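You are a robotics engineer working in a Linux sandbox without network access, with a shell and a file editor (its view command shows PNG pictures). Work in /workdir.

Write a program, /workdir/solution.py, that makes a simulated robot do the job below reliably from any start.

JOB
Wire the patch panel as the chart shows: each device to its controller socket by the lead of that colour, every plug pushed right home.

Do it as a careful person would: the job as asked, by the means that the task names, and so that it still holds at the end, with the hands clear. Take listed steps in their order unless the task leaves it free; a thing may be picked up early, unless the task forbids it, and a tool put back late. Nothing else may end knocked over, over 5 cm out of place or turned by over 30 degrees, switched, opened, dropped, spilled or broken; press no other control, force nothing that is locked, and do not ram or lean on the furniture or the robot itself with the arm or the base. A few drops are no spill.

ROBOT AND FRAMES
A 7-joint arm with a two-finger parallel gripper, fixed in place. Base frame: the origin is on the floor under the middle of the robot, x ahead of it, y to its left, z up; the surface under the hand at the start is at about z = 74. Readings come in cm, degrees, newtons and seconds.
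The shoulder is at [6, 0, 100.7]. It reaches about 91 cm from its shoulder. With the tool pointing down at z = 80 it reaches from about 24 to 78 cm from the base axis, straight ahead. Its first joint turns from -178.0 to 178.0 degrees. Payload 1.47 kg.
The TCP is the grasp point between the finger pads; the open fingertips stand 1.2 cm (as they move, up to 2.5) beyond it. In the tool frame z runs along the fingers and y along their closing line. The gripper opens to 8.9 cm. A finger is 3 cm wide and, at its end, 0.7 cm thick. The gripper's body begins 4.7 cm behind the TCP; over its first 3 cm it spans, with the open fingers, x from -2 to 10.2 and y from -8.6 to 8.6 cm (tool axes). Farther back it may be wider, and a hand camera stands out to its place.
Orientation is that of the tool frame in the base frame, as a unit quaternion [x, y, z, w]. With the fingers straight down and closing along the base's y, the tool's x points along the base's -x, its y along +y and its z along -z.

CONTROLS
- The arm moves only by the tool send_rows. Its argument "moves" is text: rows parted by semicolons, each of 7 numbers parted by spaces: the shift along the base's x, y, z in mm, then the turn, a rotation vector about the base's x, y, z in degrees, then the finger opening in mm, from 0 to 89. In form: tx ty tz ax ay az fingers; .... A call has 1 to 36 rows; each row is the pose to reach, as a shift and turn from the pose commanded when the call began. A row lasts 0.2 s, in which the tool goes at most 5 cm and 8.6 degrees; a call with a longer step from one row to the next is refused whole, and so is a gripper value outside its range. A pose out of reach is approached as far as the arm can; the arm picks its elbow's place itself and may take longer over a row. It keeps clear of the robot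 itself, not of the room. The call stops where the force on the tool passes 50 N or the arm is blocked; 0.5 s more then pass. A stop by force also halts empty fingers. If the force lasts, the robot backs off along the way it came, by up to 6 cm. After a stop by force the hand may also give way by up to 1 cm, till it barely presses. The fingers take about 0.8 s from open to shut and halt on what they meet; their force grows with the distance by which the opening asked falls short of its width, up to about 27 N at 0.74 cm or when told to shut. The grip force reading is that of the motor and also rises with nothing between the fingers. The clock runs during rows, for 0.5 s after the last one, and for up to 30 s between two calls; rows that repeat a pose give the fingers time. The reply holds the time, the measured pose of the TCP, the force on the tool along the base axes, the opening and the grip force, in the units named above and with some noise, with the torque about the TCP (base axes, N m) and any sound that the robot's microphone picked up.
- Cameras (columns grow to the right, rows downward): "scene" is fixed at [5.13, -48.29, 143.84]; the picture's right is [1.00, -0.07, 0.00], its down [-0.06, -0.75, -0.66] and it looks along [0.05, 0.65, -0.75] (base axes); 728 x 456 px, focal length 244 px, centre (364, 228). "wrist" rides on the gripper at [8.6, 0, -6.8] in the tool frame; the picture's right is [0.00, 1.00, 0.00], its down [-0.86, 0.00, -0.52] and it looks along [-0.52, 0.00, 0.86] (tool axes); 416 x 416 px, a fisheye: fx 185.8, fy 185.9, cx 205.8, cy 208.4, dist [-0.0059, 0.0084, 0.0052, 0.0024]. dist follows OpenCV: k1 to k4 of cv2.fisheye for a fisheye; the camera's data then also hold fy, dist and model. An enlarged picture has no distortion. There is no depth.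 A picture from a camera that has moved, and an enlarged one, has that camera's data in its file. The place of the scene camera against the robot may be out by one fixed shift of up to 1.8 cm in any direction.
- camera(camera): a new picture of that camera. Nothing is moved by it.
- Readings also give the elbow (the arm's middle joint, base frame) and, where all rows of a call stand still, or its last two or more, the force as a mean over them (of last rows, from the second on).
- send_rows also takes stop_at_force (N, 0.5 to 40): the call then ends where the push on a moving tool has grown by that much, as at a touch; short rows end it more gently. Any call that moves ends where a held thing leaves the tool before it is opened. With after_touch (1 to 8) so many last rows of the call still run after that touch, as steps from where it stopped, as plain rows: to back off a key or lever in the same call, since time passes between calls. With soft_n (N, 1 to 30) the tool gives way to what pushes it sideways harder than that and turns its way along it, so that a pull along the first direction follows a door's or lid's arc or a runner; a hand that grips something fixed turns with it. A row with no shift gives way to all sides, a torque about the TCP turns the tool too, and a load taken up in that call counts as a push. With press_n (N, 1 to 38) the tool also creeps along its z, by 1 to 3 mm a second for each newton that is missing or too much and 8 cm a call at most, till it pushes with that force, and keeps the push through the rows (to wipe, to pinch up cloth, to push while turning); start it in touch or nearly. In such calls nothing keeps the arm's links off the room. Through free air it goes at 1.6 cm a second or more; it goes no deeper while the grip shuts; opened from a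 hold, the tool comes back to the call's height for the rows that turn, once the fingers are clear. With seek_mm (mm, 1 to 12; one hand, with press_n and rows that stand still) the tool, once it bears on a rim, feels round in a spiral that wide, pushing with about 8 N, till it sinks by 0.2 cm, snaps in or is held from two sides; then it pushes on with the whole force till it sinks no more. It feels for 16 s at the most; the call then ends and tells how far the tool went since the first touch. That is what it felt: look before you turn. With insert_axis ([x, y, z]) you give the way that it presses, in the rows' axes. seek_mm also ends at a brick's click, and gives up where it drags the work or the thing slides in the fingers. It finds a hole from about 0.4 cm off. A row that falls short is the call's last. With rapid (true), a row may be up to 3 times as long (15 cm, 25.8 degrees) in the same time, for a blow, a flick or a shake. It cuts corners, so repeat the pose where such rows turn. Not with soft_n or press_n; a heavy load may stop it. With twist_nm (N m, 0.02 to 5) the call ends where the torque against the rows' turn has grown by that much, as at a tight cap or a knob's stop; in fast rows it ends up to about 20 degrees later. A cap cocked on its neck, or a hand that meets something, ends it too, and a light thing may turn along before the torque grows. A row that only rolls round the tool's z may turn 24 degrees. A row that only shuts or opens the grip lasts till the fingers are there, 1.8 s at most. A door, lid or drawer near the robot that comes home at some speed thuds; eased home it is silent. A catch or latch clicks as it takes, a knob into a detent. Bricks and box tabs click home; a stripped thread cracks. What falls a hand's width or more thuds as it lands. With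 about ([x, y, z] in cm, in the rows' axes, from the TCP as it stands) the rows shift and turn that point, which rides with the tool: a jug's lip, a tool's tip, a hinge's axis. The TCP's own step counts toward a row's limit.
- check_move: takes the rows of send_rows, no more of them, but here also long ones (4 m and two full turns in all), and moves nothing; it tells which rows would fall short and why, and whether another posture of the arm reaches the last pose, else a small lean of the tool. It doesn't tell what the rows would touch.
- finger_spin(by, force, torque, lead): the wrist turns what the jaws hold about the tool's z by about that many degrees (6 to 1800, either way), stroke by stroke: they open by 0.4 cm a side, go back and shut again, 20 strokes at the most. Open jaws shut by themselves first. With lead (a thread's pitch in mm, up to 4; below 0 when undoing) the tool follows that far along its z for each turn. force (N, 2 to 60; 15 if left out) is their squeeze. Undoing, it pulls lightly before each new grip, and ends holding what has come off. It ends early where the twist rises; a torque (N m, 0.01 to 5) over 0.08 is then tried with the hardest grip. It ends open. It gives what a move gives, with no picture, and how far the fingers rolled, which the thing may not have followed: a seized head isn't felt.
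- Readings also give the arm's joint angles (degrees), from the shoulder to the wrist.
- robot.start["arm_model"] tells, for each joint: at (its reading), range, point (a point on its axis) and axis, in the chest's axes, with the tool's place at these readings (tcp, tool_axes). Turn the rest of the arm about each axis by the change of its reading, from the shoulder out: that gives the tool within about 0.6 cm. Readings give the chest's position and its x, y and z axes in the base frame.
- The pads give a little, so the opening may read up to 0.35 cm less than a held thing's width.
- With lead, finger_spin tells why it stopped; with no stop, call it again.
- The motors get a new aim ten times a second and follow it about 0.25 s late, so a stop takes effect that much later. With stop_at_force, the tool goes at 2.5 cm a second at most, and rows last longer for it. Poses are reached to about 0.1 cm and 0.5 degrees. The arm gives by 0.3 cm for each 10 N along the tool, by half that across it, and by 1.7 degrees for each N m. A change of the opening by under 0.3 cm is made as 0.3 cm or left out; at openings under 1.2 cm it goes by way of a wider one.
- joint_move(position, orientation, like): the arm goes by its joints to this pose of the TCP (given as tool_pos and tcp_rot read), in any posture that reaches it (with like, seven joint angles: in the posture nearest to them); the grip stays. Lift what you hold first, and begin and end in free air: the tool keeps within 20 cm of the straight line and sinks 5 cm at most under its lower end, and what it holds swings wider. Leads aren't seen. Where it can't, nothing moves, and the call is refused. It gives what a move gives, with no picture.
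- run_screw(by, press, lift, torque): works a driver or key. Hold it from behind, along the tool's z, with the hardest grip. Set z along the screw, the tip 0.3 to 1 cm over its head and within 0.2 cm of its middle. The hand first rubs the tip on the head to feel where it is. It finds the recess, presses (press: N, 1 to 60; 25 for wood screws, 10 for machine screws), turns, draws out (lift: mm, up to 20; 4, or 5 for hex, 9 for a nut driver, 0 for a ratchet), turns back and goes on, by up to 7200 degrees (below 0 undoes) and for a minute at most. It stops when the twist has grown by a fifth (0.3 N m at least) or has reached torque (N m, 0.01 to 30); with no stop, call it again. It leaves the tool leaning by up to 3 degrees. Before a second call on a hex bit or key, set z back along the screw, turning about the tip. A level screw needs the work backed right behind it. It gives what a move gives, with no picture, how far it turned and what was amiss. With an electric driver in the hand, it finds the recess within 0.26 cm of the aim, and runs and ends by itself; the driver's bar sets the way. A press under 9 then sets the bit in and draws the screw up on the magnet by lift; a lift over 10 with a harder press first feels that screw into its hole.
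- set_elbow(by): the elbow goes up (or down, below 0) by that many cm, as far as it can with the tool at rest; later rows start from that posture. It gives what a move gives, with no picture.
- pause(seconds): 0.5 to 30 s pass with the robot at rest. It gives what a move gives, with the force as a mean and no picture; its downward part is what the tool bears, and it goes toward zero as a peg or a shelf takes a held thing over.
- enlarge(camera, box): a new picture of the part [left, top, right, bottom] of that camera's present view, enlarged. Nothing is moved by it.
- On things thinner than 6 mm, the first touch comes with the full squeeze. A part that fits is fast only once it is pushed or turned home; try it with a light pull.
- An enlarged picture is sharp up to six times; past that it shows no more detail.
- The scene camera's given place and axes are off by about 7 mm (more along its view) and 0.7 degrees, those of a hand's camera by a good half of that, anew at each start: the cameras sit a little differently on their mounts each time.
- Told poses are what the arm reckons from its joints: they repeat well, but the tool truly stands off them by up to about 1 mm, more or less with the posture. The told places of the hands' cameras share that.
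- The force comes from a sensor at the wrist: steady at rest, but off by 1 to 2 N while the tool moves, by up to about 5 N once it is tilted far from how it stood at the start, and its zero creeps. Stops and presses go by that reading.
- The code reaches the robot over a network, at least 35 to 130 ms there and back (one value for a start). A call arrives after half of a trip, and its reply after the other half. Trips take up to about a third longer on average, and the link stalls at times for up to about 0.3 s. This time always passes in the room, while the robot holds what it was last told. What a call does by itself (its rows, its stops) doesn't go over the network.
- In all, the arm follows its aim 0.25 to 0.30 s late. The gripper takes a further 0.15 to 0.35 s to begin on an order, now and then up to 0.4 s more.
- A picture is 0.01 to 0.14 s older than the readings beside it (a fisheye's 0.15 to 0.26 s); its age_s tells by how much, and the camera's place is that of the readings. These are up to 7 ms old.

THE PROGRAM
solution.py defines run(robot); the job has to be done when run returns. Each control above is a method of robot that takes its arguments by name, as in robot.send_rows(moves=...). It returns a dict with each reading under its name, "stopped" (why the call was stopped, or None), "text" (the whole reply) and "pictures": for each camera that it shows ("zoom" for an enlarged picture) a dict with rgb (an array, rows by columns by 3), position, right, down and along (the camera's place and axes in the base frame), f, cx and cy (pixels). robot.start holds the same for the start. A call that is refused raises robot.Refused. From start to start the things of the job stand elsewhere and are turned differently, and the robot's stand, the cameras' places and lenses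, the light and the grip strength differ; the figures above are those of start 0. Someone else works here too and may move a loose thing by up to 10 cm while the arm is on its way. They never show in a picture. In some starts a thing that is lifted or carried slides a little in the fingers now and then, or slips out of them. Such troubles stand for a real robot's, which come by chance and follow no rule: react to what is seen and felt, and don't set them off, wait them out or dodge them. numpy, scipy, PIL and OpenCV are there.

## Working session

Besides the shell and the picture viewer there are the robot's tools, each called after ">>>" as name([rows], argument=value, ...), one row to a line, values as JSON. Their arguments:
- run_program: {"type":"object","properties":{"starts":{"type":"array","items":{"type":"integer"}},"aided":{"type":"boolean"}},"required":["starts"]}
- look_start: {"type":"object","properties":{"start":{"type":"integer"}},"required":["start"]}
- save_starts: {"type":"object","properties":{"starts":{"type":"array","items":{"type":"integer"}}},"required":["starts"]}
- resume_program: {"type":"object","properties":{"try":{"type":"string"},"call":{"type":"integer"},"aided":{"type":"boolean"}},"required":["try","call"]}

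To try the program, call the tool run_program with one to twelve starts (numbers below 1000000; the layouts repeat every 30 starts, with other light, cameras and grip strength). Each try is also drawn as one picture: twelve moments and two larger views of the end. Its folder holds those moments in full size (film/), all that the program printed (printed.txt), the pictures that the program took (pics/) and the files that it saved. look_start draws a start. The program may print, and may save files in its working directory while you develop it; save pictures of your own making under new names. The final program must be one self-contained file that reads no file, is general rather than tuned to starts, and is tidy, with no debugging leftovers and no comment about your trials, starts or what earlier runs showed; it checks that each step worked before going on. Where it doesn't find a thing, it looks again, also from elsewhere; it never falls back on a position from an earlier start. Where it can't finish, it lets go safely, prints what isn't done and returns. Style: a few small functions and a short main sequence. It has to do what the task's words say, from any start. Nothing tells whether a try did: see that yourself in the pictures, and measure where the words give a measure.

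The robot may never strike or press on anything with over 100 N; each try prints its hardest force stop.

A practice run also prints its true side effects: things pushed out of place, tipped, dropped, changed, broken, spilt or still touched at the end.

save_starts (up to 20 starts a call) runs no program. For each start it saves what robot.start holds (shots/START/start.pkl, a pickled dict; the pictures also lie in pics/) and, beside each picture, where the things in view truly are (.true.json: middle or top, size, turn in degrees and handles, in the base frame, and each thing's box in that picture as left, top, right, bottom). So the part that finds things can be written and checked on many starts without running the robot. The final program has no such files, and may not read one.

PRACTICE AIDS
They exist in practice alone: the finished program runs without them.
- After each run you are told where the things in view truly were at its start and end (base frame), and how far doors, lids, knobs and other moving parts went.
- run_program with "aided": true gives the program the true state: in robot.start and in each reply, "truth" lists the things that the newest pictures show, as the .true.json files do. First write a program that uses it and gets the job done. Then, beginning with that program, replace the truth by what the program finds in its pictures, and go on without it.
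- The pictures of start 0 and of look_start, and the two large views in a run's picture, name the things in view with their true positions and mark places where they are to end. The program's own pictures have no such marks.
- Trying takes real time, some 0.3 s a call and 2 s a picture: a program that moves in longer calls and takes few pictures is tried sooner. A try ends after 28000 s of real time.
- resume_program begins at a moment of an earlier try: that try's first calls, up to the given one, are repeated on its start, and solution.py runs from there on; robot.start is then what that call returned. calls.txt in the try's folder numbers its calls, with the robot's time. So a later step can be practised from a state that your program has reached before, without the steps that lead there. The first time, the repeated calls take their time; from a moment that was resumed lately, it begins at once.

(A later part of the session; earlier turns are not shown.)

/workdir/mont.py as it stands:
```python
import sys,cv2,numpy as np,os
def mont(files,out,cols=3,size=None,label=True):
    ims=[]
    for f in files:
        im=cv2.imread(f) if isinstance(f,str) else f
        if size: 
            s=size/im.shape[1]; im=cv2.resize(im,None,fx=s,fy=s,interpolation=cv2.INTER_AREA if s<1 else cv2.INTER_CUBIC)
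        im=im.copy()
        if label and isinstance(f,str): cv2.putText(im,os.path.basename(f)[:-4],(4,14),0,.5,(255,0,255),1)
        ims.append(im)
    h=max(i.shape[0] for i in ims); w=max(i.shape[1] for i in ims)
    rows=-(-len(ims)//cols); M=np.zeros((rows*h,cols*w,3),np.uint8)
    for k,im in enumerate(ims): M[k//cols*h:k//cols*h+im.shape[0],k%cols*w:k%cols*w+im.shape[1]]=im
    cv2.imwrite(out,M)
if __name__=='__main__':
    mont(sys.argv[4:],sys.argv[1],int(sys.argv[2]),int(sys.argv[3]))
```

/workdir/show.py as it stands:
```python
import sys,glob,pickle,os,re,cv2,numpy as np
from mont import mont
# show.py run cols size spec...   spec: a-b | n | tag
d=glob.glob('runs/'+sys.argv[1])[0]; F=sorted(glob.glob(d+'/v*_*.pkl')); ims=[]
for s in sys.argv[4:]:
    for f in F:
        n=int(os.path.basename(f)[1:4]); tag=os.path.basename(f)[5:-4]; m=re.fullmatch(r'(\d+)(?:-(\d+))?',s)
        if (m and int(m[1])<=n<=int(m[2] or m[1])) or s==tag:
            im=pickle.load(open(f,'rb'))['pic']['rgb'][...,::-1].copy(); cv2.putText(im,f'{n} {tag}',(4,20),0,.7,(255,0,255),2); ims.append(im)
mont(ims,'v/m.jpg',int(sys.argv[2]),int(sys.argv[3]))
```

```bash
cd /workdir && cat src/60_lay.py; cat tr.sh lg.sh; ./tr.sh 022 | cut -c1-220 | head -120
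```

```text
# ---------------------------------------------------------------- laying leads out

HANG = TABLE + 36.5                         # a lead that is held this high hangs clear of the others
TILTS = sorted(itertools.product((0, -12, 12, -24, 24, -34, 34), (0, -10, 10)), key=lambda t: abs(t[0]) + 1.5 * abs(t[1]))


def find_again(bench, thing, radius):
    """Take a closer look at a plug or a piece of cord; returns it with the picture."""
    patch = bench.patch(thing.centre, radius, 'close')
    if isinstance(thing, Cord):
        found = spot_cord(patch, thing.colour, thing.centre, radius / 2)
    else:
        found = min(spot_plugs(patch, thing.colour), key=lambda plug: apart(plug.centre, thing.centre), default=None)
        found = found and fit_plug(found, patch)
    log('again', thing, '->', found)  #DBG
    if found is None:
        raise Stuck(f"the {thing.colour} lead is not where it was")
    return found, patch


def pinch_pose(point, heading, pitch, roll):
    """The pose in which the fingertips stand on the bench on both sides of something that lies at `point`."""
    axes = hand(heading, pitch, roll)
    drop = np.abs(axes[2]) @ [FINGER_HALF, OPEN / 2 + 0.7, FINGER_TIP]
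    middle = point + along(heading) * np.sign(pitch) * ramp(abs(pitch), 12, 30)
    return middle + axes[:, 2] * (TABLE + drop - middle[2]) / axes[2, 2], axes


def pinch_angles(arm, thing, swing=0, near=None):
    """The hand's heading, pitch and roll for taking a thing from above and then turning it by `swing`."""
    wrist = lambda heading: wrap(arm.facing(thing.centre) - heading)
    headings = sorted((thing.heading, thing.heading + 180), key=lambda h: max(abs(wrist(h)), abs(wrist(h) - swing)))
    if near is not None:
        headings = [near + wrap(2 * (thing.heading - near)) / 2]
    for heading, (pitch, roll) in itertools.product(headings, TILTS):
        if abs(wrist(heading)) < 165 and arm.reaches(*pinch_pose(thing.centre, heading, pitch, roll)):
            return heading, pitch, roll
    raise Stuck(f"the {thing.colour} lead is out of reach")


def pinch(bench, thing, swing):
    """Take a lying plug or piece of cord from above; returns it as it lay."""
    arm = bench.arm
    arm.grip(1.4 if isinstance(thing, Cord) else OPEN - 0.3)
    angles = pinch_angles(arm, thing, swing)
    for move, height, radius in ((arm.fly, 10, 7), (arm.approach, 3.2, 4)):
        place, axes = pinch_pose(thing.centre, *angles)
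        move(place - axes[:, 2] * height, axes)
        thing, patch = find_again(bench, thing, radius)
        angles = pinch_angles(arm, thing, swing, near=arm.heading)
    shifts = np.array([0] if isinstance(thing, Cord) else [0, 0.5, -0.5, 1.0, -1.0, 1.5, -1.5, -2.0])
    points = thing.centre + shifts[:, None] * thing.axis
    crowded = crowding(patch, points, thing.heading)
    blocked = [not arm.clear(*pinch_pose(point, *angles)) for point in points]
    doubt = 0.02 * bench.setbacks * bench.random.random(len(points))
    log('pinch', np.round(angles), crowded)  #DBG
    place, axes = pinch_pose(points[np.argmin(crowded + 0.015 * np.abs(shifts) + blocked + doubt)], *angles)
    arm.approach(place - axes[:, 2] * 2.2, axes)
    arm.feel(place + axes[:, 2] * 0.4)
    log('pinch touch', arm.place - place)  #DBG
    if arm.place[2] > place[2] + 0.7:
        raise Stuck(f"the fingers found no room beside the {thing.colour} lead")
    arm.go(arm.place + UP * 0.08)
    arm.grip(0)
    if not 0.12 < arm.width < 2 * RADIUS + 0.25:
        arm.grip(OPEN)
        raise Stuck(f"the fingers did not get the {thing.colour} lead alone")
    bench.carried = thing.colour, angles[1]
    return thing


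def level_pose(centre, heading):
    """The pose for taking a lying plug by the rear of its barrel, so that the fingers stay over the panel later."""
    axes = hand(heading, LEVEL)
    corner = at_height(centre, TABLE) - along(heading) * 0.7
    return corner - axes @ [-FINGER_HALF, 0, FINGER_TIP], axes


def level_heading(arm, centre, heading, skews=(0, -6, 6, -12, 12)):
    """A heading close to this one at which the level hand gets to a plug, or None."""
    for skew in skews:
        pose, sideways = level_pose(centre, heading + skew), wrap(heading + skew)
        handy = 55 < abs(sideways) < 150 and abs(arm.facing(centre) - sideways) < 160 and arm.clear(*pose, 0.5)
        joints = arm.posture(*pose) if handy else None
        if joints is not None and joints[5] > 0.5 and abs(joints[4]) < 2 and arm.overhead(*pose) is not None:
            return sideways
    return None


def tail_place(bench, spot, heading):
    """Where the other end of a loose lead is put, for the held one to lie at `spot` with this heading."""
    return np.array([bench.panel.origin[0] + PANEL_FRONT - 16, spot[1] - np.sign(heading) * 32, spot[2]])


def free_place(bench, colour, start, sides=(-1, 1)):
    """A place in front of the panel and a heading, at which a plug will lie well for the level hand."""
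    panel, anchor, options = bench.panel, bench.anchor(colour), []
    others = [(patch, patch.others(colour) + patch.strange * patch.seen) for patch in bench.scans]

    def clutter(point):
        return max((patch.mean(image, point, 0, *[np.arange(-4, 4.1, 0.25)] * 2) for patch, image in others), default=0)

    for back, left, side in itertools.product((10, 13, 16), range(-36, 37, 3), sides):
        spot = at_height(panel.point(PANEL_FRONT - back, left), TABLE + RADIUS)
        if anchor is None:
            heading, tail = side * 112, tail_place(bench, spot, side)
            socket = at_height(panel.socket(*bench.chart[colour][0]), spot[2])
            dragged = socket + unit(tail - socket) * min(apart(tail, socket), TETHER - 5)
            cost = 20 * clutter(tail) + 40 * clutter(dragged) + 20 * clutter((tail + spot) / 2)
            cost += apart(tail, start) / 30 + abs(side * (spot - socket)[1] - 14) / 8
        elif side * (spot - anchor)[1] > 0 and TETHER - 7 < apart(spot, anchor) < TETHER:
            heading = side * np.clip(abs(bearing(spot - anchor)) - 10, 100, 125)
            cost = apart(spot, start) / 20 + (TETHER - apart(spot, anchor)) / 8
        else:
            continue
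        cost += 80 * clutter(spot) + abs(back - 13) / 12 + 3 * bench.laid[side]
        options.append((cost + bench.chance(), spot, heading))
    options.sort(key=lambda option: option[0])
    for slack in (20, 8):
        for cost, spot, heading in options[:25]:
            if all(level_heading(bench.arm, spot, heading + change, (0,)) is not None for change in (-slack, slack)):
                log('place', spot, heading, cost, slack)  #DBG
                return spot, heading
    return options[0][1:]


def within_tether(point, anchor):
    """The nearest place to `point` to which a lead reaches from its plugged-in end."""
    if anchor is None or apart(point, anchor) < TETHER - 2:
        return point
    return at_height(anchor + (point - anchor) * (TETHER - 2) / apart(point, anchor), point[2])


def put_down(bench, spot, heading, swing, by_way_of=()):
    """Carry the held end of a lead to `spot`, turning it by `swing`, so that its cord trails straight behind it."""
    arm, (colour, pitch) = bench.arm, bench.carried
    anchor, first = bench.anchor(colour), arm.heading
    if anchor is None:
        tail = at_height(tail_place(bench, spot, heading), HANG)
        stops = [tail + (at_height(spot, HANG) - tail) * share for share in (0.05, 0.3)]
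    else:
        stops = [within_tether(np.array([spot[0], y, TABLE + 12]), anchor) for y in (arm.place[1], spot[1])]
    way = [(within_tether(arm.place - arm.axes[:, 2] * 7, anchor), arm.axes), *by_way_of]
    way += [arm.leaning(stop, first + swing * share, pitch) for stop, share in zip(stops, (0.5, 1))]
    if arm.follow([*way, (at_height(spot, TABLE + 7), hand(first + swing, pitch))], step=3.2) or not arm.holding():
        raise Stuck(f"the {colour} lead did not stay in the hand")
    arm.feel(at_height(spot, TABLE + 2))
    arm.grip(2.5 * OPEN)
    arm.go(arm.place + UP * 10, step=2, rest=1)
    arm.grip(OPEN)


def lay_out(bench, thing):
    """Move a lead, by a plug or its cord, to the free bench before the panel; returns the plug that lies there."""
    arm, anchor = bench.arm, bench.anchor(thing.colour)
    spot, heading = free_place(bench, thing.colour, thing.centre)
    orbit = 0 if anchor is None else bearing(spot - anchor) % 360 - bearing(thing.centre - anchor) % 360
    needed = lambda lying: orbit + wrap(heading - lying.heading - orbit)
    travel = arm.facing(spot) - arm.facing(thing.centre)
    thing = pinch(bench, thing, needed(thing) - travel)
    wrist = wrap(arm.facing(thing.centre) - arm.heading) + travel
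    put_down(bench, spot, heading, wrist - np.clip(wrist - needed(thing), -155, 155))
    bench.laid[np.sign(heading)] += 1       # a kinked cord turns its plug awry on one side, but not on the other
    return find_again(bench, Plug(spot, along(heading), thing.colour), 7)


def lay_back(bench):
    """Lift what the hand holds off the panel and lay it out on the bench again."""
    arm, (colour, pitch) = bench.arm, bench.carried
    spot, heading = free_place(bench, colour, arm.place, [np.sign(arm.heading)])
    height = HANG + 9 if bench.anchor(colour) is None else TABLE + 19
    high = at_height((arm.place + spot) / 2, height)
    put_down(bench, spot, heading, heading - arm.heading, [arm.leaning(high, arm.heading, min(pitch, 40))])


#!/bin/bash
# tr.sh RUNPREFIX : troubles only
for d in runs/$1*; do r=$(basename $d); echo "== $r $(grep '^   \.' $d/log.txt | tail -1 | awk '{print int($2)}')s seats $(grep -c 'SEAT True' $d/log.txt) fails $(grep -c 'SEAT False' $d/log.txt) dabs $(grep -c '^dab' $d/log.txt) wipes $(grep -c '^wipe' $d/log.txt) lays $(grep -c '^pinch \[' $d/log.txt) $(cat $d/printed.txt | tail -1 | cut -c1-60)"; ./lg.sh $r | awk '/PLUG </&&!/UNPLUG/{pl=$4" "$(NF-1)$NF} /STUCK|SNAG|SHORT|REFUSED|UNPLUG|REGRIP/{print pl, substr($0,1,90)}'; done
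#!/bin/bash
# lg.sh run : condensed log with clock
awk '/^   \./{t=$2; next} /^  pic/{p=$2; next} /^  effort/{next} /^again/{next} /^(scene|fit|colours|chart|level touch|pinch touch|first touch)/{next} {sub(/stopped in row.*/,""); gsub(/ 74.65/,""); gsub(/  +/," "); gsub(/0000000+[0-9]*|9999999+[0-9]*/,""); printf "%s p%s %s\n", int(t), p, substr($0,1,110)}' runs/$1/log.txt
== 022_start32 2530s seats 17 fails 0 dabs 37 wipes 0 lays 29 Every lead is plugged in as the chart shows.
<white (1,5) 724 p75 STUCK the white lead is not where it was
<white (1,5) 736 p78 STUCK the white lead is not where it was
<white (1,5) 747 p81 STUCK the white lead is not where it was
<white (1,5) 765 p84 UNPLUG (0, 4) [0.01 0.02 0.12] 1.28
<white (1,5) 793 p84 STUCK the white lead has to be begun again
<black (0,2) 1199 p120 STUCK the fingers found no room beside the black lead
<black (0,2) 1255 p130 STUCK the fingers found no room beside the black lead
<black (0,2) 1313 p140 STUCK the black lead did not stay in the hand
<black (0,2) 1381 p146 STUCK the fingers found no room beside the black lead
<black (0,2) 1431 p156 STUCK the fingers found no room beside the black lead
<black (0,2) 1484 p166 STUCK the fingers found no room beside the black lead
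<black (0,2) 1522 p172 STUCK the fingers did not get the black lead alone
<black (0,2) 1573 p182 STUCK the fingers found no room beside the black lead
<black (0,2) 1622 p192 STUCK the fingers found no room beside the black lead
<black (0,2) 1731 p208 STUCK the fingers found no room beside the black lead
<black (1,1) 1979 p233 UNPLUG (1, 4) [ 0.01 0.05 -0.04] 1.28
<black (1,1) 2008 p233 STUCK the blue lead has to be begun again
<blue (1,4) 2159 p251 STUCK the blue plug would not lie well
<blue (1,4) 2229 p260 STUCK the blue plug would not lie well
<blue (1,4) 2316 p268 SNAG 0 [ 0.17 -0.32 -2.99]
<blue (1,4) 2317 p268 SNAG 0 [ 0.17 -0.35 -2.92]
<blue (1,4) 2318 p268 SNAG 2.5 [ 0.25 -0.51 -2.73]
<blue (1,4) 2319 p268 SNAG 5 [ 0.43 -0.67 -2.7 ]
<blue (1,4) 2320 p268 SNAG -3 [-0.09 -0.18 -2.46]
== 022_start35 1444s seats 12 fails 4 dabs 34 wipes 4 lays 8 Every lead is plugged in as the chart shows.
<black (1,1) 851 p80 STUCK the black plug did not go home
== 022_start36 1563s seats 12 fails 7 dabs 57 wipes 6 lays 7 Every lead is plugged in as the chart shows.
<red (1,0) 686 p49 STUCK the red plug did not go home
== 022_start39 1323s seats 12 fails 2 dabs 26 wipes 2 lays 8 Every lead is plugged in as the chart shows.
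<white (1,5) 1149 p102 STUCK the white plug did not go home
== 022_start41 62s seats 0 fails 0 dabs 0 wipes 0 lays 0 Stopped: the chart could not be read. Leads not wired: ['red
== 022_start49 1379s seats 12 fails 1 dabs 43 wipes 3 lays 9 Every lead is plugged in as the chart shows.
== 022_start51 1436s seats 12 fails 4 dabs 22 wipes 4 lays 8 Every lead is plugged in as the chart shows.
== 022_start55 1258s seats 12 fails 1 dabs 42 wipes 1 lays 7 Every lead is plugged in as the chart shows.
== 022_start56 1861s seats 13 fails 5 dabs 23 wipes 5 lays 16 Every lead is plugged in as the chart shows.
<blue (1,4) 250 p25 STUCK the blue plug did not go home
<blue (1,4) 331 p33 STUCK the blue plug would not lie well
<blue (1,4) 389 p41 STUCK the blue plug would not lie well
<blue (1,4) 408 p44 UNPLUG (0, 3) [-0.02 0.04 0.04] 1.29
<blue (1,4) 436 p44 STUCK the blue lead has to be begun again
<blue (0,3) 560 p57 SNAG 0 [ 0.12 -0.22 -1.89]
<yellow (1,2) 1124 p106 STUCK the yellow plug did not go home
<yellow (1,2) 1177 p111 STUCK the yellow lead is not where it was
== 022_start57 1256s seats 12 fails 4 dabs 27 wipes 1 lays 8 Every lead is plugged in as the chart shows.
<yellow (1,2) 191 p23 REGRIP 0.91
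<green (0,5) 768 p68 REGRIP 0.92
<red (0,1) 1129 p101 REGRIP 0.91
== 022_start58 1254s seats 12 fails 0 dabs 16 wipes 0 lays 9 Every lead is plugged in as the chart shows.
<white (0,4) 957 p92 STUCK the fingers found no room beside the white lead
<white (0,4) 1015 p102 STUCK the fingers found no room beside the white lead
== 022_start59 1635s seats 13 fails 3 dabs 30 wipes 2 lays 12 Every lead is plugged in as the chart shows.
<red (0,1) 1096 p101 REGRIP 0.88
<red (0,1) 1108 p103 STUCK the red plug did not go home
<red (0,1) 1289 p118 UNPLUG (0, 1) [0. 0.05 0.1 ] 1.29
<red (0,1) 1317 p118 STUCK the red lead has to be begun again
<red (1,0) 1446 p133 STUCK the red plug would not lie well
```

```bash
cd /workdir && ./lg.sh 022_start32 | grep -v -E ' (dab|place|pin|held|ready|pinch) ' | cut -c1-150 | tail -75; ls runs/022_start32/*.pkl | tail -50 | xargs -n1 basename | tr '\n' ' '
```

```text
1962 p232 ring (0, 5) 0.77
1962 p232 ring (1, 3) 0.8
1962 p232 ring (0, 0) 0.77
1962 p232 ring (1, 2) 0.57
1962 p232 ring (0, 4) 0.75
1962 p232 ring (1, 5) 0.63
1962 p232 ring (0, 1) 0.75
1962 p232 ring (1, 0) 0.78
1962 p232 ring (0, 2) 0.63
1962 p232 ring (1, 1) 0.8
1979 p233 UNPLUG (1, 4) [ 0.01 0.05 -0.04] 1.28
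2008 p233 STUCK the blue lead has to be begun again
2025 p237 PLUG <blue [37.58 18.86] 170 0.99> (0, 3)
2095 p243 SEAT True 0.37:3 0.71:2 0.76:4 0.81:7 0.88:9 0.94:12 0.99:14 1.39:9*
2107 p245 PLUG <blue [32.43 -3.8 ] 160 0.98> (1, 4)
2159 p251 STUCK the blue plug would not lie well
2165 p253 PLUG <blue [30.37 25.06] 90 0.99> (1, 4)
2229 p260 STUCK the blue plug would not lie well
2234 p262 PLUG <blue [31.07 -5.27] -170 1.00> (1, 4)
2313 p268 SEAT True 0.35:3 0.44:5 0.74:3 0.77:5 0.83:7 0.87:10 0.91:11 1.39:7*
2316 p268 SNAG 0 [ 0.17 -0.32 -2.99]
2317 p268 SNAG 0 [ 0.17 -0.35 -2.92]
2318 p268 SNAG 2.5 [ 0.25 -0.51 -2.73]
2319 p268 SNAG 5 [ 0.43 -0.67 -2.7 ]
2320 p268 SNAG -3 [-0.09 -0.18 -2.46]
2329 p270 ring (0, 5) 1.0
2329 p270 ring (1, 3) 1.0
2329 p270 ring (0, 0) 0.77
2329 p270 ring (1, 2) 0.65
2329 p270 ring (0, 4) 0.73
2329 p270 ring (1, 5) 0.6
2329 p270 ring (0, 1) 0.77
2329 p270 ring (1, 0) 0.58
2329 p270 ring (0, 2) 0.57
2329 p270 ring (1, 1) 0.82
2329 p270 ring (0, 3) 0.78
2329 p270 ring (1, 4) 0.87
2336 p271 ring (0, 0) 0.75
2336 p271 ring (1, 2) 0.68
2336 p271 ring (0, 4) 0.63
2336 p271 ring (1, 5) 0.7
2336 p271 ring (0, 1) 0.77
2336 p271 ring (1, 0) 0.77
2336 p271 ring (0, 2) 0.58
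2336 p271 ring (1, 1) 0.82
2336 p271 ring (0, 3) 0.75
2336 p271 ring (1, 4) 0.48
2350 p274 PLUG <green [27.84 14.2 ] 40 0.97> (0, 5)
2423 p280 SEAT True 0.40:3 0.49:5 0.77:4 0.86:7 0.91:9 0.95:10 1.01:14 1.42:9*
2435 p282 PLUG <green [26.23 7.11] 110 0.96> (1, 3)
2488 p285 SEAT True 0.36:3 0.46:5 0.71:3 0.76:6 0.87:9 0.92:10 0.95:12 1.03:15 1.43:10*r
2503 p287 ring (0, 0) 0.78
2503 p287 ring (1, 2) 0.63
2503 p287 ring (0, 4) 0.72
2503 p287 ring (1, 5) 0.47
2503 p287 ring (0, 1) 0.77
2503 p287 ring (1, 0) 0.58
2503 p287 ring (0, 2) 0.58
2503 p287 ring (1, 1) 0.8
2503 p287 ring (0, 3) 0.77
2503 p287 ring (1, 4) 0.47
2503 p287 ring (0, 5) 0.7
2503 p287 ring (1, 3) 0.83
2510 p288 ring (0, 0) 0.75
2510 p288 ring (1, 2) 0.75
2510 p288 ring (0, 4) 0.68
2510 p288 ring (1, 5) 0.68
2510 p288 ring (0, 1) 0.77
2510 p288 ring (1, 0) 0.82
2510 p288 ring (0, 2) 0.55
2510 p288 ring (1, 1) 0.83
2510 p288 ring (0, 3) 0.75
2510 p288 ring (1, 4) 0.55
2510 p288 ring (0, 5) 0.7
2510 p288 ring (1, 3) 0.8
v241_close.pkl v242_held.pkl v243_near.pkl v244_sok.pkl v245_wide.pkl v246_close.pkl v247_close.pkl v248_close.pkl v249_close.pkl v250_close.pkl v251_close.pkl v252_sfail.pkl v253_wide.pkl v254_close.pkl v255_close.pkl v256_close.pkl v257_close.pkl v258_close.pkl v259_close.pkl v260_close.pkl v261_sfail.pkl v262_wide.pkl v263_close.pkl v264_close.pkl v265_close.pkl v266_close.pkl v267_held.pkl v268_near.pkl v269_sok.pkl v270_end.pkl v271_end.pkl v272_wide.pkl v273_wide.pkl v274_wide.pkl v275_close.pkl v276_close.pkl v277_close.pkl v278_close.pkl v279_held.pkl v280_near.pkl v281_sok.pkl v282_wide.pkl v283_close.pkl v284_held.pkl v285_near.pkl v286_sok.pkl v287_end.pkl v288_end.pkl v289_end.pkl v290_end.pkl 
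```

```bash
cd /workdir && awk '/^   \./{t=$2} t>2305 && t<2420' runs/022_start32/log.txt | grep -v effort | cut -c1-190 | head -90
```

```text
   . 2305.2 [58.45  3.29 81.76] [-2.1, -0.2, 3.7] 1.28 27.5 [  -1   20    7  118  -15   39 -115]  
   . 2306.4 [58.43  3.29 81.73] [-1.7, -0.2, 5.9] 1.28 28.2 [  -1   20    7  118  -15   39 -115]  
   . 2307.5 [58.42  3.31 81.67] [-2.5, -0.1, 7.9] 1.28 27.9 [  -1   20    7  118  -15   39 -114]  
   . 2308.7 [58.45  3.3  81.63] [-3.6, -0.2, 10.3] 1.28 28.1 [  -1   20    7  118  -15   39 -114]  
   . 2309.8 [58.44  3.29 81.59] [-3.3, 0.5, 12.0] 1.28 28.0 [  -1   20    7  118  -15   38 -114]  
   . 2311.0 [58.44  3.31 81.11] [0.1, 0.7, 7.6] 1.28 27.9 [  -1   21    7  119  -15   38 -114]  snap
   . 2312.2 [58.45  3.31 81.11] [-2.6, 0.5, 10.6] 1.28 27.9 [  -1   21    7  118  -15   38 -114]  
   . 2313.1 [58.47  3.31 81.11] [0.1, 0.0, 0.1] 1.28 27.5 [  -1   21    7  118  -15   38 -114]  
SEAT True 0.35:3 0.44:5 0.74:3 0.77:5 0.83:7 0.87:10 0.91:11 1.39:7*
   . 2314.9 [58.46  3.3  81.08] [-1.1, 0.1, -1.4] 2.3 0.0 [  -1   21    7  118  -15   38 -114]  
   . 2316.2 [58.39  3.37 81.56] [-2.0, 0.4, -3.1] 2.3 0.0 [  -1   20    7  118  -15   39 -114] row 3: the force on the tool changed by as much as was aske 
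SNAG 0 [ 0.17 -0.32 -2.99]
   . 2317.3 [58.39  3.34 81.63] [-2.3, 0.2, -3.7] 2.3 0.1 [  -2   21    7  118  -15   40 -115] row 3: the force on the tool changed by as much as was aske 
SNAG 0 [ 0.17 -0.35 -2.92]
   . 2318.4 [58.47  3.18 81.82] [-2.0, 0.5, -2.9] 2.3 0.0 [  -2   20    7  118  -15   40 -115] row 3: the force on the tool changed by as much as was aske 
SNAG 2.5 [ 0.25 -0.51 -2.73]
   . 2319.6 [58.65  3.02 81.85] [-3.2, 0.8, -4.7] 2.3 0.1 [  -2   21    7  117  -14   40 -115] row 3: the force on the tool changed by as much as was aske 
SNAG 5 [ 0.43 -0.67 -2.7 ]
   . 2320.9 [58.13  3.51 82.09] [-1.8, -0.2, -4.9] 2.3 0.1 [  -2   20    8  118  -14   40 -115] row 4: the force on the tool changed by as much as was aske 
SNAG -3 [-0.09 -0.18 -2.46]
scene 269 ok []
   . 2322.3 [58.08  3.54 94.03] [-0.8, 0.2, -1.2] 2.37 0.1 [  -3    9   10  111  -10   58 -119]  pop
   . 2327.8 [41.77 19.95 93.98] [-0.4, 1.8, -0.2] 2.37 0.1 [ 48  -7   5 139 -56  66 125]  
   . 2329.0 [41.76 19.89 90.46] [-0.3, 2.0, -0.2] 2.37 0.1 [ 47  -3   5 141 -59  62 131]  
  pic 270 end [103, 58, 295, 249]
ring (0, 5) 1.0
ring (1, 3) 1.0
ring (0, 0) 0.77
ring (1, 2) 0.65
ring (0, 4) 0.73
ring (1, 5) 0.6
ring (0, 1) 0.77
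ring (1, 0) 0.58
ring (0, 2) 0.57
ring (1, 1) 0.82
ring (0, 3) 0.78
ring (1, 4) 0.87
   . 2330.2 [41.78 19.87 94.  ] [-0.4, 1.9, -0.5] 2.37 0.0 [ 47  -8   5 140 -56  65 125]  
   . 2335.5 [41.66 -0.07 93.99] [0.9, 1.1, 0.7] 2.37 0.0 [ -17  -35   -1  165   70   44 -109]  
   . 2336.7 [41.68 -0.04 90.49] [1.1, 1.0, 0.9] 2.37 0.1 [ -14  -29   -2  166   78   40 -119]  
  pic 271 end [117, 59, 308, 250]
ring (0, 0) 0.75
ring (1, 2) 0.68
ring (0, 4) 0.63
ring (1, 5) 0.7
ring (0, 1) 0.77
ring (1, 0) 0.77
ring (0, 2) 0.58
ring (1, 1) 0.82
ring (0, 3) 0.75
ring (1, 4) 0.48
   . 2337.9 [41.63 -0.01 93.89] [0.9, 1.0, 0.9] 2.37 0.0 [ -16  -36   -1  165   70   42 -109]  
   . 2340.7 [31.4   7.85 99.98] [0.0, 0.7, 0.0] 2.37 0.1 [ 17 -58   0 159   0  65  -1]  
   . 2341.9 [31.4   7.9  99.88] [-0.1, 0.7, 0.0] 2.37 0.1 [ 17 -58   0 159   0  64  -1]  
  pic 272 wide [91, 45, 319, 273]
   . 2344.4 [49.99 36.67 99.94] [0.0, 0.4, -0.3] 2.37 0.0 [ 36   8   5 107  -1  51   0]  
   . 2345.6 [49.88 36.57 99.93] [0.1, 0.7, 0.1] 2.37 0.0 [ 35   8   5 107  -1  50   0]  
  pic 273 wide [91, 45, 319, 272]
   . 2348.9 [ 49.42 -27.46  99.96] [-0.5, 0.8, -0.2] 2.37 0.1 [-29  -3  -4 120   0  49   0]  
   . 2350.8 [ 49.24 -27.64  99.95] [-0.4, 0.8, -0.3] 2.37 0.0 [-29  -3  -4 120   0  48   0]  
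  pic 274 wide [91, 45, 319, 272]
PLUG <green [27.84 14.2  74.65] 40 0.97> (0, 5)
place [ 33.67 -23.02  74.65] -112 1.16 20
   . 2353.1 [ 49.25 -27.63  99.94] [-0.6, 0.9, -0.3] 2.05 0.0 [-29  -3  -4 120   0  48   0]  
   . 2355.1 [27.73 14.19 94.  ] [-0.3, 0.3, -0.3] 2.05 0.0 [ 32 -43   0 157   0  66  -7]  
   . 2356.5 [27.93 14.21 86.47] [-0.5, 0.2, -0.4] 2.05 0.2 [ 32 -35   1 166   0  49  -8]  
  pic 275 close [144, 127, 266, 249]
again <green [27.84 14.2  74.65] 40 0.97> -> <green [27.86 14.2  74.65] 40 0.93>
   . 2357.8 [27.86 14.18 79.76] [-0.6, 0.4, -0.5] 2.05 0.0 [ 32 -21   1 171   1  30  -7]  
  pic 276 close [157, 175, 255, 273]
again <green [27.86 14.2  74.65] 40 0.93> -> <green [27.92 14.22 74.65] 40 0.91>
pinch [40.  0.  0.] [0. 0. 0. 0. 0. 0. 0. 0.]
   . 2358.8 [27.87 14.21 78.62] [-0.6, 0.0, -0.4] 2.05 0.0 [ 32 -18   1 171   1  27  -8]  
   . 2361.2 [27.96 14.27 76.52] [0.0, 0.4, 0.3] 2.05 0.1 [ 32 -12   1 171   1  20  -8] row 9: the force on the tool changed by as much as was aske 
pinch touch [0.04 0.05 0.02]
   . 2362.0 [27.95 14.26 76.62] [-0.6, 0.0, -0.5] 2.05 0.0 [ 32 -12   1 171   1  21  -8]  
   . 2363.6 [27.95 14.27 76.62] [-0.4, 0.2, -0.4] 1.28 28.0 [ 32 -12   2 171   0  21  -7]  
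   . 2368.2 [ 31.48   1.77 110.45] [-0.5, 0.3, -0.5] 1.28 27.5 [-11 -44   9 130   6  93  85]  
   . 2371.7 [ 33.65 -23.03  81.  ] [-0.6, 0.3, -0.4] 1.28 28.5 [-30  -4 -10 151  -2  32  73]  
   . 2375.6 [ 33.68 -23.02  76.63] [-0.5, 0.4, -0.2] 1.28 27.5 [-30   4 -10 152   2  24  71] row 17: the force on the tool changed by as much as was ask 
   . 2377.4 [ 33.68 -23.02  76.63] [-0.6, 0.3, -0.4] 6.02 0.0 [-30   4 -10 152   2  24  71]  
   . 2379.4 [ 33.7  -22.99  86.66] [-0.5, 0.3, -0.5] 6.02 0.1 [-30 -12 -10 148  -3  44  75]  
   . 2381.1 [ 33.7  -22.99  86.66] [-0.6, 0.3, -0.6] 2.4 0.0 [-30 -12 -10 148  -3  44  75]  
  pic 277 close [146, 127, 267, 247]
again <green [ 33.67 -23.02  74.65] -112 0.00> -> <green [ 33.79 -23.08  74.65] -120 0.94>
ready <green [ 33.79 -23.08  74.65] -120 0.94> 0.0 -119.78
   . 2382.7 [ 33.61 -23.02  93.96] [-0.3, 0.0, -0.7] 2.4 0.0 [-30 -20  -9 142  -4  58  75]  
   . 2384.7 [ 34.87 -21.15  94.04] [-2.1, 0.6, -2.2] 2.4 0.1 [ -6  -1   3 137 -53  86 141]  
   . 2386.5 [ 34.87 -21.22  79.94] [-2.5, 0.5, -2.2] 2.4 0.0 [ -7  21   1 136 -58  73 158]  
  pic 278 close [157, 212, 255, 310]
```

```bash
cd /workdir && grep -n -E ' pop| thud|50 N|blocked' runs/022_start32/log.txt | cut -c1-190; ./lg.sh 022_start32 | grep -E 'ring' | head -26 | awk '{printf "%s%s%s %s; ", $2,$4,$5,$6}'; echo; for d in runs/02[12]*; do echo $d $(grep -c ' pop' $d/log.txt) $(grep -c '^UNPLUG' $d/log.txt) $(grep -c '^SNAG' $d/log.txt); done
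```

```text
735:   . 770.4 [51.12  1.19 82.18] [-0.7, 2.4, 0.3] 1.28 27.6 [ -6   8   0 137  46  34  74]  pop
1208:   . 1314.5 [ 31.95  -4.11 109.01] [-0.3, 0.6, 0.3] 0.64 26.9 [  -5  -42   -2  132   -2   90 -100] row 3: the force on the tool passed its limit at 60 N (the  pop, thud
1795:   . 1983.8 [57.56  1.42 82.22] [0.7, 0.4, 0.1] 1.28 27.3 [ -6  14   4 130  49  25  84]  pop
1802:   . 1994.0 [ 36.32  15.49 113.86] [-2.4, 0.0, -2.7] 1.28 28.2 [ 24  17  20  76 -22 141 160]  pop, pop
2094:   . 2322.3 [58.08  3.54 94.03] [-0.8, 0.2, -1.2] 2.37 0.1 [  -3    9   10  111  -10   58 -119]  pop
p231(0,3) 1.0; p231(1,4) 0.77; p231(0,5) 0.73; p231(1,3) 0.7; p231(0,0) 0.75; p231(1,2) 0.82; p231(0,4) 0.73; p231(1,5) 0.58; p231(0,1) 0.78; p231(1,0) 0.6; p231(0,2) 0.62; p231(1,1) 0.75; p232(1,4) 0.45; p232(0,5) 0.77; p232(1,3) 0.8; p232(0,0) 0.77; p232(1,2) 0.57; p232(0,4) 0.75; p232(1,5) 0.63; p232(0,1) 0.75; p232(1,0) 0.78; p232(0,2) 0.63; p232(1,1) 0.8; p270(0,5) 1.0; p270(1,3) 1.0; p270(0,0) 0.77; 
runs/021_start34 1 1 1
runs/021_start37 3 0 0
runs/021_start40 2 2 0
runs/021_start42 0 0 0
runs/021_start44 1 0 0
runs/021_start45 1 1 0
runs/021_start46 1 0 0
runs/021_start47 0 0 0
runs/021_start50 0 0 5
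runs/021_start52 1 0 0
runs/021_start53 2 1 0
runs/021_start54 0 0 0
runs/022_start32 5 2 5
runs/022_start35 0 0 0
runs/022_start36 1 0 0
runs/022_start39 1 0 0
runs/022_start41 0 0 0
runs/022_start49 0 0 0
runs/022_start51 2 0 0
runs/022_start55 0 0 0
runs/022_start56 1 1 1
runs/022_start57 0 0 0
runs/022_start58 0 0 0
runs/022_start59 1 1 0
```

```bash
cd /workdir && python show.py 022_start32 3 480 231 232 268 269 270 271 287 288 289
```

```text
(no output)
```

View /workdir/v/m.jpg

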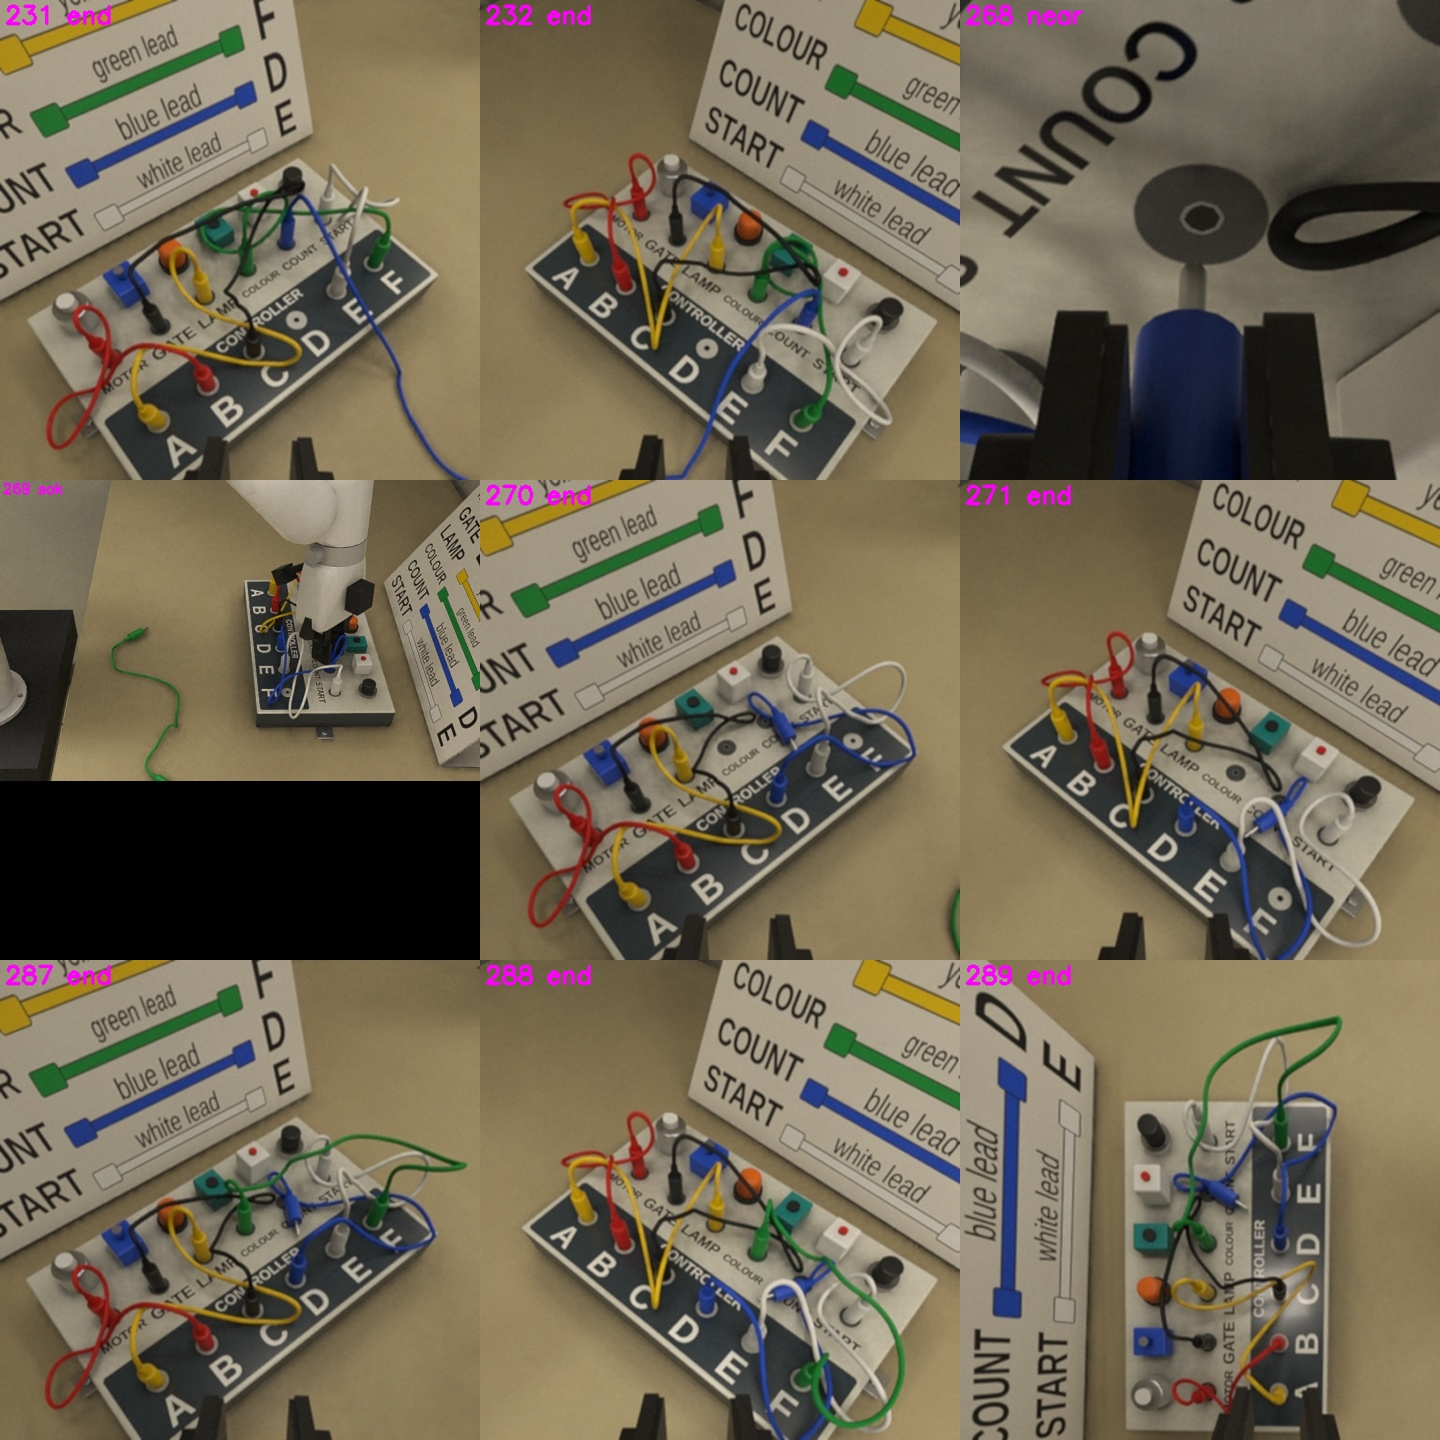

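```bash
cd /workdir && for d in runs/02[12]*; do grep -B3 -A1 -n ' pop' $d/log.txt | grep -v UNPLUG | awk -v d=$(basename $d) '/ pop/{print d, substr($0,1,150)}'; done; sed -n 1195,1215p runs/022_start32/log.txt | cut -c1-200; grep -n -E 'passed its limit' runs/02[12]*/log.txt | cut -c1-200
```

```text
021_start34 954:   . 1079.9 [56.14  9.2  82.15] [-2.3, -0.9, 1.1] 1.28 27.9 [ 20  18  -2 122 -37  42 -72]  pop
021_start37 548:   . 649.5 [62.76 -1.12 81.78] [0.2, -0.6, 1.0] 1.27 27.7 [ 14  23 -11 119 -40  28 -92]  pop
021_start37 592:   . 707.9 [62.64 -1.02 81.77] [0.1, -0.4, -0.5] 1.27 27.5 [ 14  23 -11 118 -39  28 -93]  pop
021_start37 766:   . 931.6 [62.64 13.46 82.04] [0.7, -0.7, -0.3] 1.27 27.6 [ 29  28  -9 109 -37  40 -81]  pop
021_start40 286:   . 249.7 [56.08 -8.8  82.14] [-1.2, 1.1, 2.0] 1.27 27.9 [-18  18   0 122  41  43  68]  pop
021_start40 861:   . 942.9 [56.02  5.79 82.25] [-0.6, 0.8, 0.4] 1.27 28.5 [-10  14  12 130  37  29  88]  pop
021_start44 601:   . 716.5 [51.04 15.69 82.04] [-1.9, 1.7, 1.9] 1.27 28.1 [ 50  11 -35 137  65  28  78]  pop
021_start45 468:   . 524.4 [51.07 18.51 82.22] [-0.6, -0.1, -0.5] 1.27 28.0 [ 33  18  -1 121 -36  49 -60]  pop
021_start46 1079:   . 1361.7 [57.62 -6.07 81.93] [-1.5, 0.1, 3.1] 1.29 27.6 [ -1  15  -3 130 -51  22 -88]  pop
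021_start52 532:   . 644.2 [51.14 -5.85 81.83] [-1.7, 0.3, 2.1] 1.28 27.5 [-43  10  42 138 -61  34 -68]  pop
021_start53 1080:   . 1316.0 [57.71  8.49 81.87] [-1.2, 0.4, 1.4] 1.27 23.0 [  71   31  -56  128   -2   23 -109]  pop
021_start53 1191:   . 1472.5 [50.93  4.05 82.15] [-0.7, 0.5, 0.5] 1.27 23.2 [ 16   8  -2 137 -49  37 -64]  pop
022_start32 735:   . 770.4 [51.12  1.19 82.18] [-0.7, 2.4, 0.3] 1.28 27.6 [ -6   8   0 137  46  34  74]  pop
022_start32 1208:   . 1314.5 [ 31.95  -4.11 109.01] [-0.3, 0.6, 0.3] 0.64 26.9 [  -5  -42   -2  132   -2   90 -100] row 3: the force on the tool passed its limit 
022_start32 1795:   . 1983.8 [57.56  1.42 82.22] [0.7, 0.4, 0.1] 1.28 27.3 [ -6  14   4 130  49  25  84]  pop
022_start32 1802:   . 1994.0 [ 36.32  15.49 113.86] [-2.4, 0.0, -2.7] 1.28 28.2 [ 24  17  20  76 -22 141 160]  pop, pop
022_start32 2094:   . 2322.3 [58.08  3.54 94.03] [-0.8, 0.2, -1.2] 2.37 0.1 [  -3    9   10  111  -10   58 -119]  pop
022_start36 1234:   . 1482.2 [57.74 18.73 82.05] [-0.5, -0.3, 1.0] 1.29 27.5 [ 73  35 -49 115  -2  37 -99]  pop
022_start39 906:   . 1068.0 [ 57.76 -13.58  81.65] [-1.7, 0.6, 3.0] 1.29 27.8 [-154  -37  123  114   69   63   62]  pop
022_start51 482:   . 594.7 [62.7  18.41 81.83] [-2.0, -0.9, 2.1] 1.27 25.6 [ 37  32 -14 104 -29  42 -83]  pop
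022_start51 522:   . 653.8 [62.67 18.44 81.71] [-1.7, -1.0, 3.0] 1.27 26.4 [ 36  32 -12 104 -30  42 -82]  pop
022_start56 351:   . 412.8 [50.96 -0.73 81.97] [0.6, 0.5, 0.6] 1.29 24.0 [  9   8  -2 138 -51  35 -68]  pop
022_start59 1045:   . 1294.7 [50.74  8.87 82.06] [1.3, 1.4, -0.2] 1.29 25.8 [ 20  10   0 135 -46  38 -60]  pop
   . 1303.5 [42.13 -8.58 79.78] [-0.1, 0.2, -0.3] 2.08 0.0 [ -11    0   -2  149    1   30 -101]  
  pic 140 close [157, 174, 255, 272]
again <black [42.15 -8.55 74.65] -93 0.74> -> <black [42.36 -7.55 74.65] 76 0.61>
pinch [76.  0.  0.] [0.16 0.13 0.19 0.09 0.2  0.04 0.18 0.14]
   . 1304.7 [42.77 -6.05 78.61] [-0.3, 0.4, -0.2] 2.08 0.2 [ -9   3  -1 149  -1  29 -84]  
   . 1307.1 [42.79 -6.13 76.53] [-0.4, 0.5, 0.5] 2.08 0.0 [ -9   6  -1 149   0  24 -85] row 9: the force on the tool changed by as much as was aske 
pinch touch [ 0.06 -0.03  0.03]
   . 1307.9 [42.77 -6.17 76.64] [-0.4, 0.6, -0.3] 2.08 0.0 [ -9   6  -1 149  -1  25 -85]  
   . 1309.6 [42.78 -6.17 76.65] [0.0, 0.5, -0.2] 0.64 27.2 [ -9   6  -1 149  -1  25 -84]  
   . 1313.0 [ 31.89  -4.25 107.19] [20.1, 10.3, -23.8] 0.64 27.4 [  -5  -43   -2  136   -2   87 -100] row 15: the force on the tool passed its limit at 61 N (the 
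STUCK the black lead did not stay in the hand
scene 141 fail []
place [30.93 33.99 74.65] 112.0 1.52 20
   . 1314.5 [ 31.95  -4.11 109.01] [-0.3, 0.6, 0.3] 0.64 26.9 [  -5  -42   -2  132   -2   90 -100] row 3: the force on the tool passed its limit at 60 N (the  pop, thud
   . 1319.0 [ 32.    -4.06 102.73] [-0.2, 0.5, -0.8] 0.64 27.3 [ -4 -43  -3 143  -3  80 -99]  
   . 1323.6 [31.9  -4.08 97.13] [0.0, 0.2, -0.6] 0.64 26.9 [  -5  -44   -3  153   -3   71 -100]  
   . 1328.2 [32.   -4.11 91.2 ] [-0.3, 0.2, -0.5] 0.64 26.5 [ -5 -40  -4 161  -3  59 -99]  
   . 1332.7 [31.88 -4.08 85.25] [-0.1, 0.4, -0.7] 0.64 26.9 [ -5 -33  -4 167  -4  46 -99]  
   . 1337.3 [32.04 -4.15 79.22] [-0.1, 0.4, -0.8] 0.64 27.1 [ -4 -19  -5 170  -5  28 -98]  
   . 1340.0 [31.91 -4.12 76.66] [0.1, 0.4, -0.5] 0.64 27.4 [ -4 -12  -5 171  -6  21 -98] row 11: the force on the tool changed by as much as was ask 
   . 1341.6 [31.91 -4.12 76.66] [-0.1, 0.5, -0.4] 2.4 0.1 [ -4 -12  -5 171  -6  21 -98]  
runs/022_start32/log.txt:1204:   . 1313.0 [ 31.89  -4.25 107.19] [20.1, 10.3, -23.8] 0.64 27.4 [  -5  -43   -2  136   -2   87 -100] row 15: the force on the tool passed its limit at 61 N (the 
runs/022_start32/log.txt:1208:   . 1314.5 [ 31.95  -4.11 109.01] [-0.3, 0.6, 0.3] 0.64 26.9 [  -5  -42   -2  132   -2   90 -100] row 3: the force on the tool passed its limit at 60 N (the  pop, thud
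```

```bash
cd /workdir && ./lg.sh 022_start32 | awk '$1>1150 && $1<1960' | grep -v -E ' (dab|place|pin|held|ready) ' | cut -c1-150; ls runs/022_start32/ | grep -E 'v1[1-4]' | tr '\n' ' '
```

```text
1164 p114 SEAT True 0.37:2 0.49:4 0.75:2 0.79:5 0.87:7 0.92:9 0.99:12 1.01:14 1.44:10*
1185 p118 PLUG <black [42.49 -7.96] 100 0.65> (0, 2)
1196 p120 pinch [-109. 0. 0.] [0.32 0.32 0.26 0.31 0.2 0.26 0.16 0.1 ]
1199 p120 STUCK the fingers found no room beside the black lead
1237 p128 PLUG <black [42.49 -8.1 ] 100 0.61> (0, 2)
1249 p130 pinch [-93. 0. 0.] [0.32 0.3 0.29 0.26 0.25 0.22 0.22 0.17]
1255 p130 STUCK the fingers found no room beside the black lead
1295 p138 PLUG <black [42.49 -7.7 ] 90 0.67> (0, 2)
1303 p140 pinch [76. 0. 0.] [0.16 0.13 0.19 0.09 0.2 0.04 0.18 0.14]
1313 p140 STUCK the black lead did not stay in the hand
1364 p144 PLUG <black [31.91 -7.78] -80 0.68> (0, 2)
1374 p146 pinch [-78. 0. 0.] [0.3 0.29 0.29 0.25 0.24 0.19 0.18 0.16]
1381 p146 STUCK the fingers found no room beside the black lead
1421 p154 PLUG <black [33.34 -2.18] 20 0.53> (0, 2)
1429 p156 pinch [20. 0. 0.] [0.12]
1431 p156 STUCK the fingers found no room beside the black lead
1473 p164 PLUG <black [33.63 -2.04] 20 0.60> (0, 2)
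1481 p166 pinch [20. 0. 0.] [0.1]
1484 p166 STUCK the fingers found no room beside the black lead
1505 p170 PLUG <black [41.26 -0.57] 10 0.56> (0, 2)
1513 p172 pinch [22. 0. 0.] [0.01 0.04 0.02 0.04 0.07 0.04 0.11 0.17]
1522 p172 STUCK the fingers did not get the black lead alone
1561 p180 PLUG <black [40.54 -1.13] 20 0.61> (0, 2)
1570 p182 pinch [11. 0. 0.] [0.01 0.03 0. 0.06 0.05 0.1 0.11 0.12]
1573 p182 STUCK the fingers found no room beside the black lead
1612 p190 PLUG <black [35.99 -2.52] -160 0.63> (0, 2)
1620 p192 pinch [19. 0. 0.] [0.3 0.24 0.34 0.18 0.38 0.11 0.35 0.27]
1622 p192 STUCK the fingers found no room beside the black lead
1663 p200 PLUG <black [35.59 -2.72] -160 0.57> (0, 2)
1671 p202 pinch [16. 0. 0.] [0.28 0.3 0.23 0.34 0.16 0.3 0.11 0.04]
1728 p208 pinch [-58. 0. 0.] [0.02 0. 0.03 0.01 0.1 0.05 0.16 0.24]
1731 p208 STUCK the fingers found no room beside the black lead
1753 p212 PLUG <black [33. 4.82] 60 0.62> (0, 2)
1760 p214 pinch [60. 0. 0.] [0. 0. 0. 0. 0.01 0. 0.01 0.01]
1820 p218 SEAT True 0.44:3 0.74:2 0.78:5 0.85:7 0.92:10 0.98:12 1.38:7*
1832 p220 PLUG <black [35.75 4.3 ] 160 0.73> (1, 1)
1838 p222 pinch [-17. 0. 0.] [0.13 0.13 0.14 0.11 0.14 0.09 0.12 0.12]
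1864 p225 pinch [14. 0. 0.] [0. 0. 0. 0. 0. 0. 0. 0.]
1940 p229 SEAT True 0.44:2 0.71:0 0.78:3 0.84:5 0.88:8 0.93:9 0.99:12 1.43:8*
1954 p231 ring (0, 3) 1.0
1954 p231 ring (1, 4) 0.77
1954 p231 ring (0, 5) 0.73
1954 p231 ring (1, 3) 0.7
1954 p231 ring (0, 0) 0.75
1954 p231 ring (1, 2) 0.82
1954 p231 ring (0, 4) 0.73
1954 p231 ring (1, 5) 0.58
1954 p231 ring (0, 1) 0.78
1954 p231 ring (1, 0) 0.6
1954 p231 ring (0, 2) 0.62
1954 p231 ring (1, 1) 0.75
v110_sok.pkl v111_wide.pkl v112_close.pkl v113_held.pkl v114_near.pkl v115_sok.pkl v116_wide.pkl v117_wide.pkl v118_wide.pkl v119_close.pkl v120_close.pkl v121_sfail.pkl v122_wide.pkl v123_wide.pkl v124_wide.pkl v125_wide.pkl v126_wide.pkl v127_wide.pkl v128_wide.pkl v129_close.pkl v130_close.pkl v131_sfail.pkl v132_wide.pkl v133_wide.pkl v134_wide.pkl v135_wide.pkl v136_wide.pkl v137_wide.pkl v138_wide.pkl v139_close.pkl v140_close.pkl v141_sfail.pkl v142_wide.pkl v143_wide.pkl v144_wide.pkl v145_close.pkl v146_close.pkl v147_sfail.pkl v148_wide.pkl v149_wide.pkl 
```

```bash
cd /workdir && python show.py 022_start32 3 480 112 119 120 130 139 140 141 146 208
```

```text
(no output)
```

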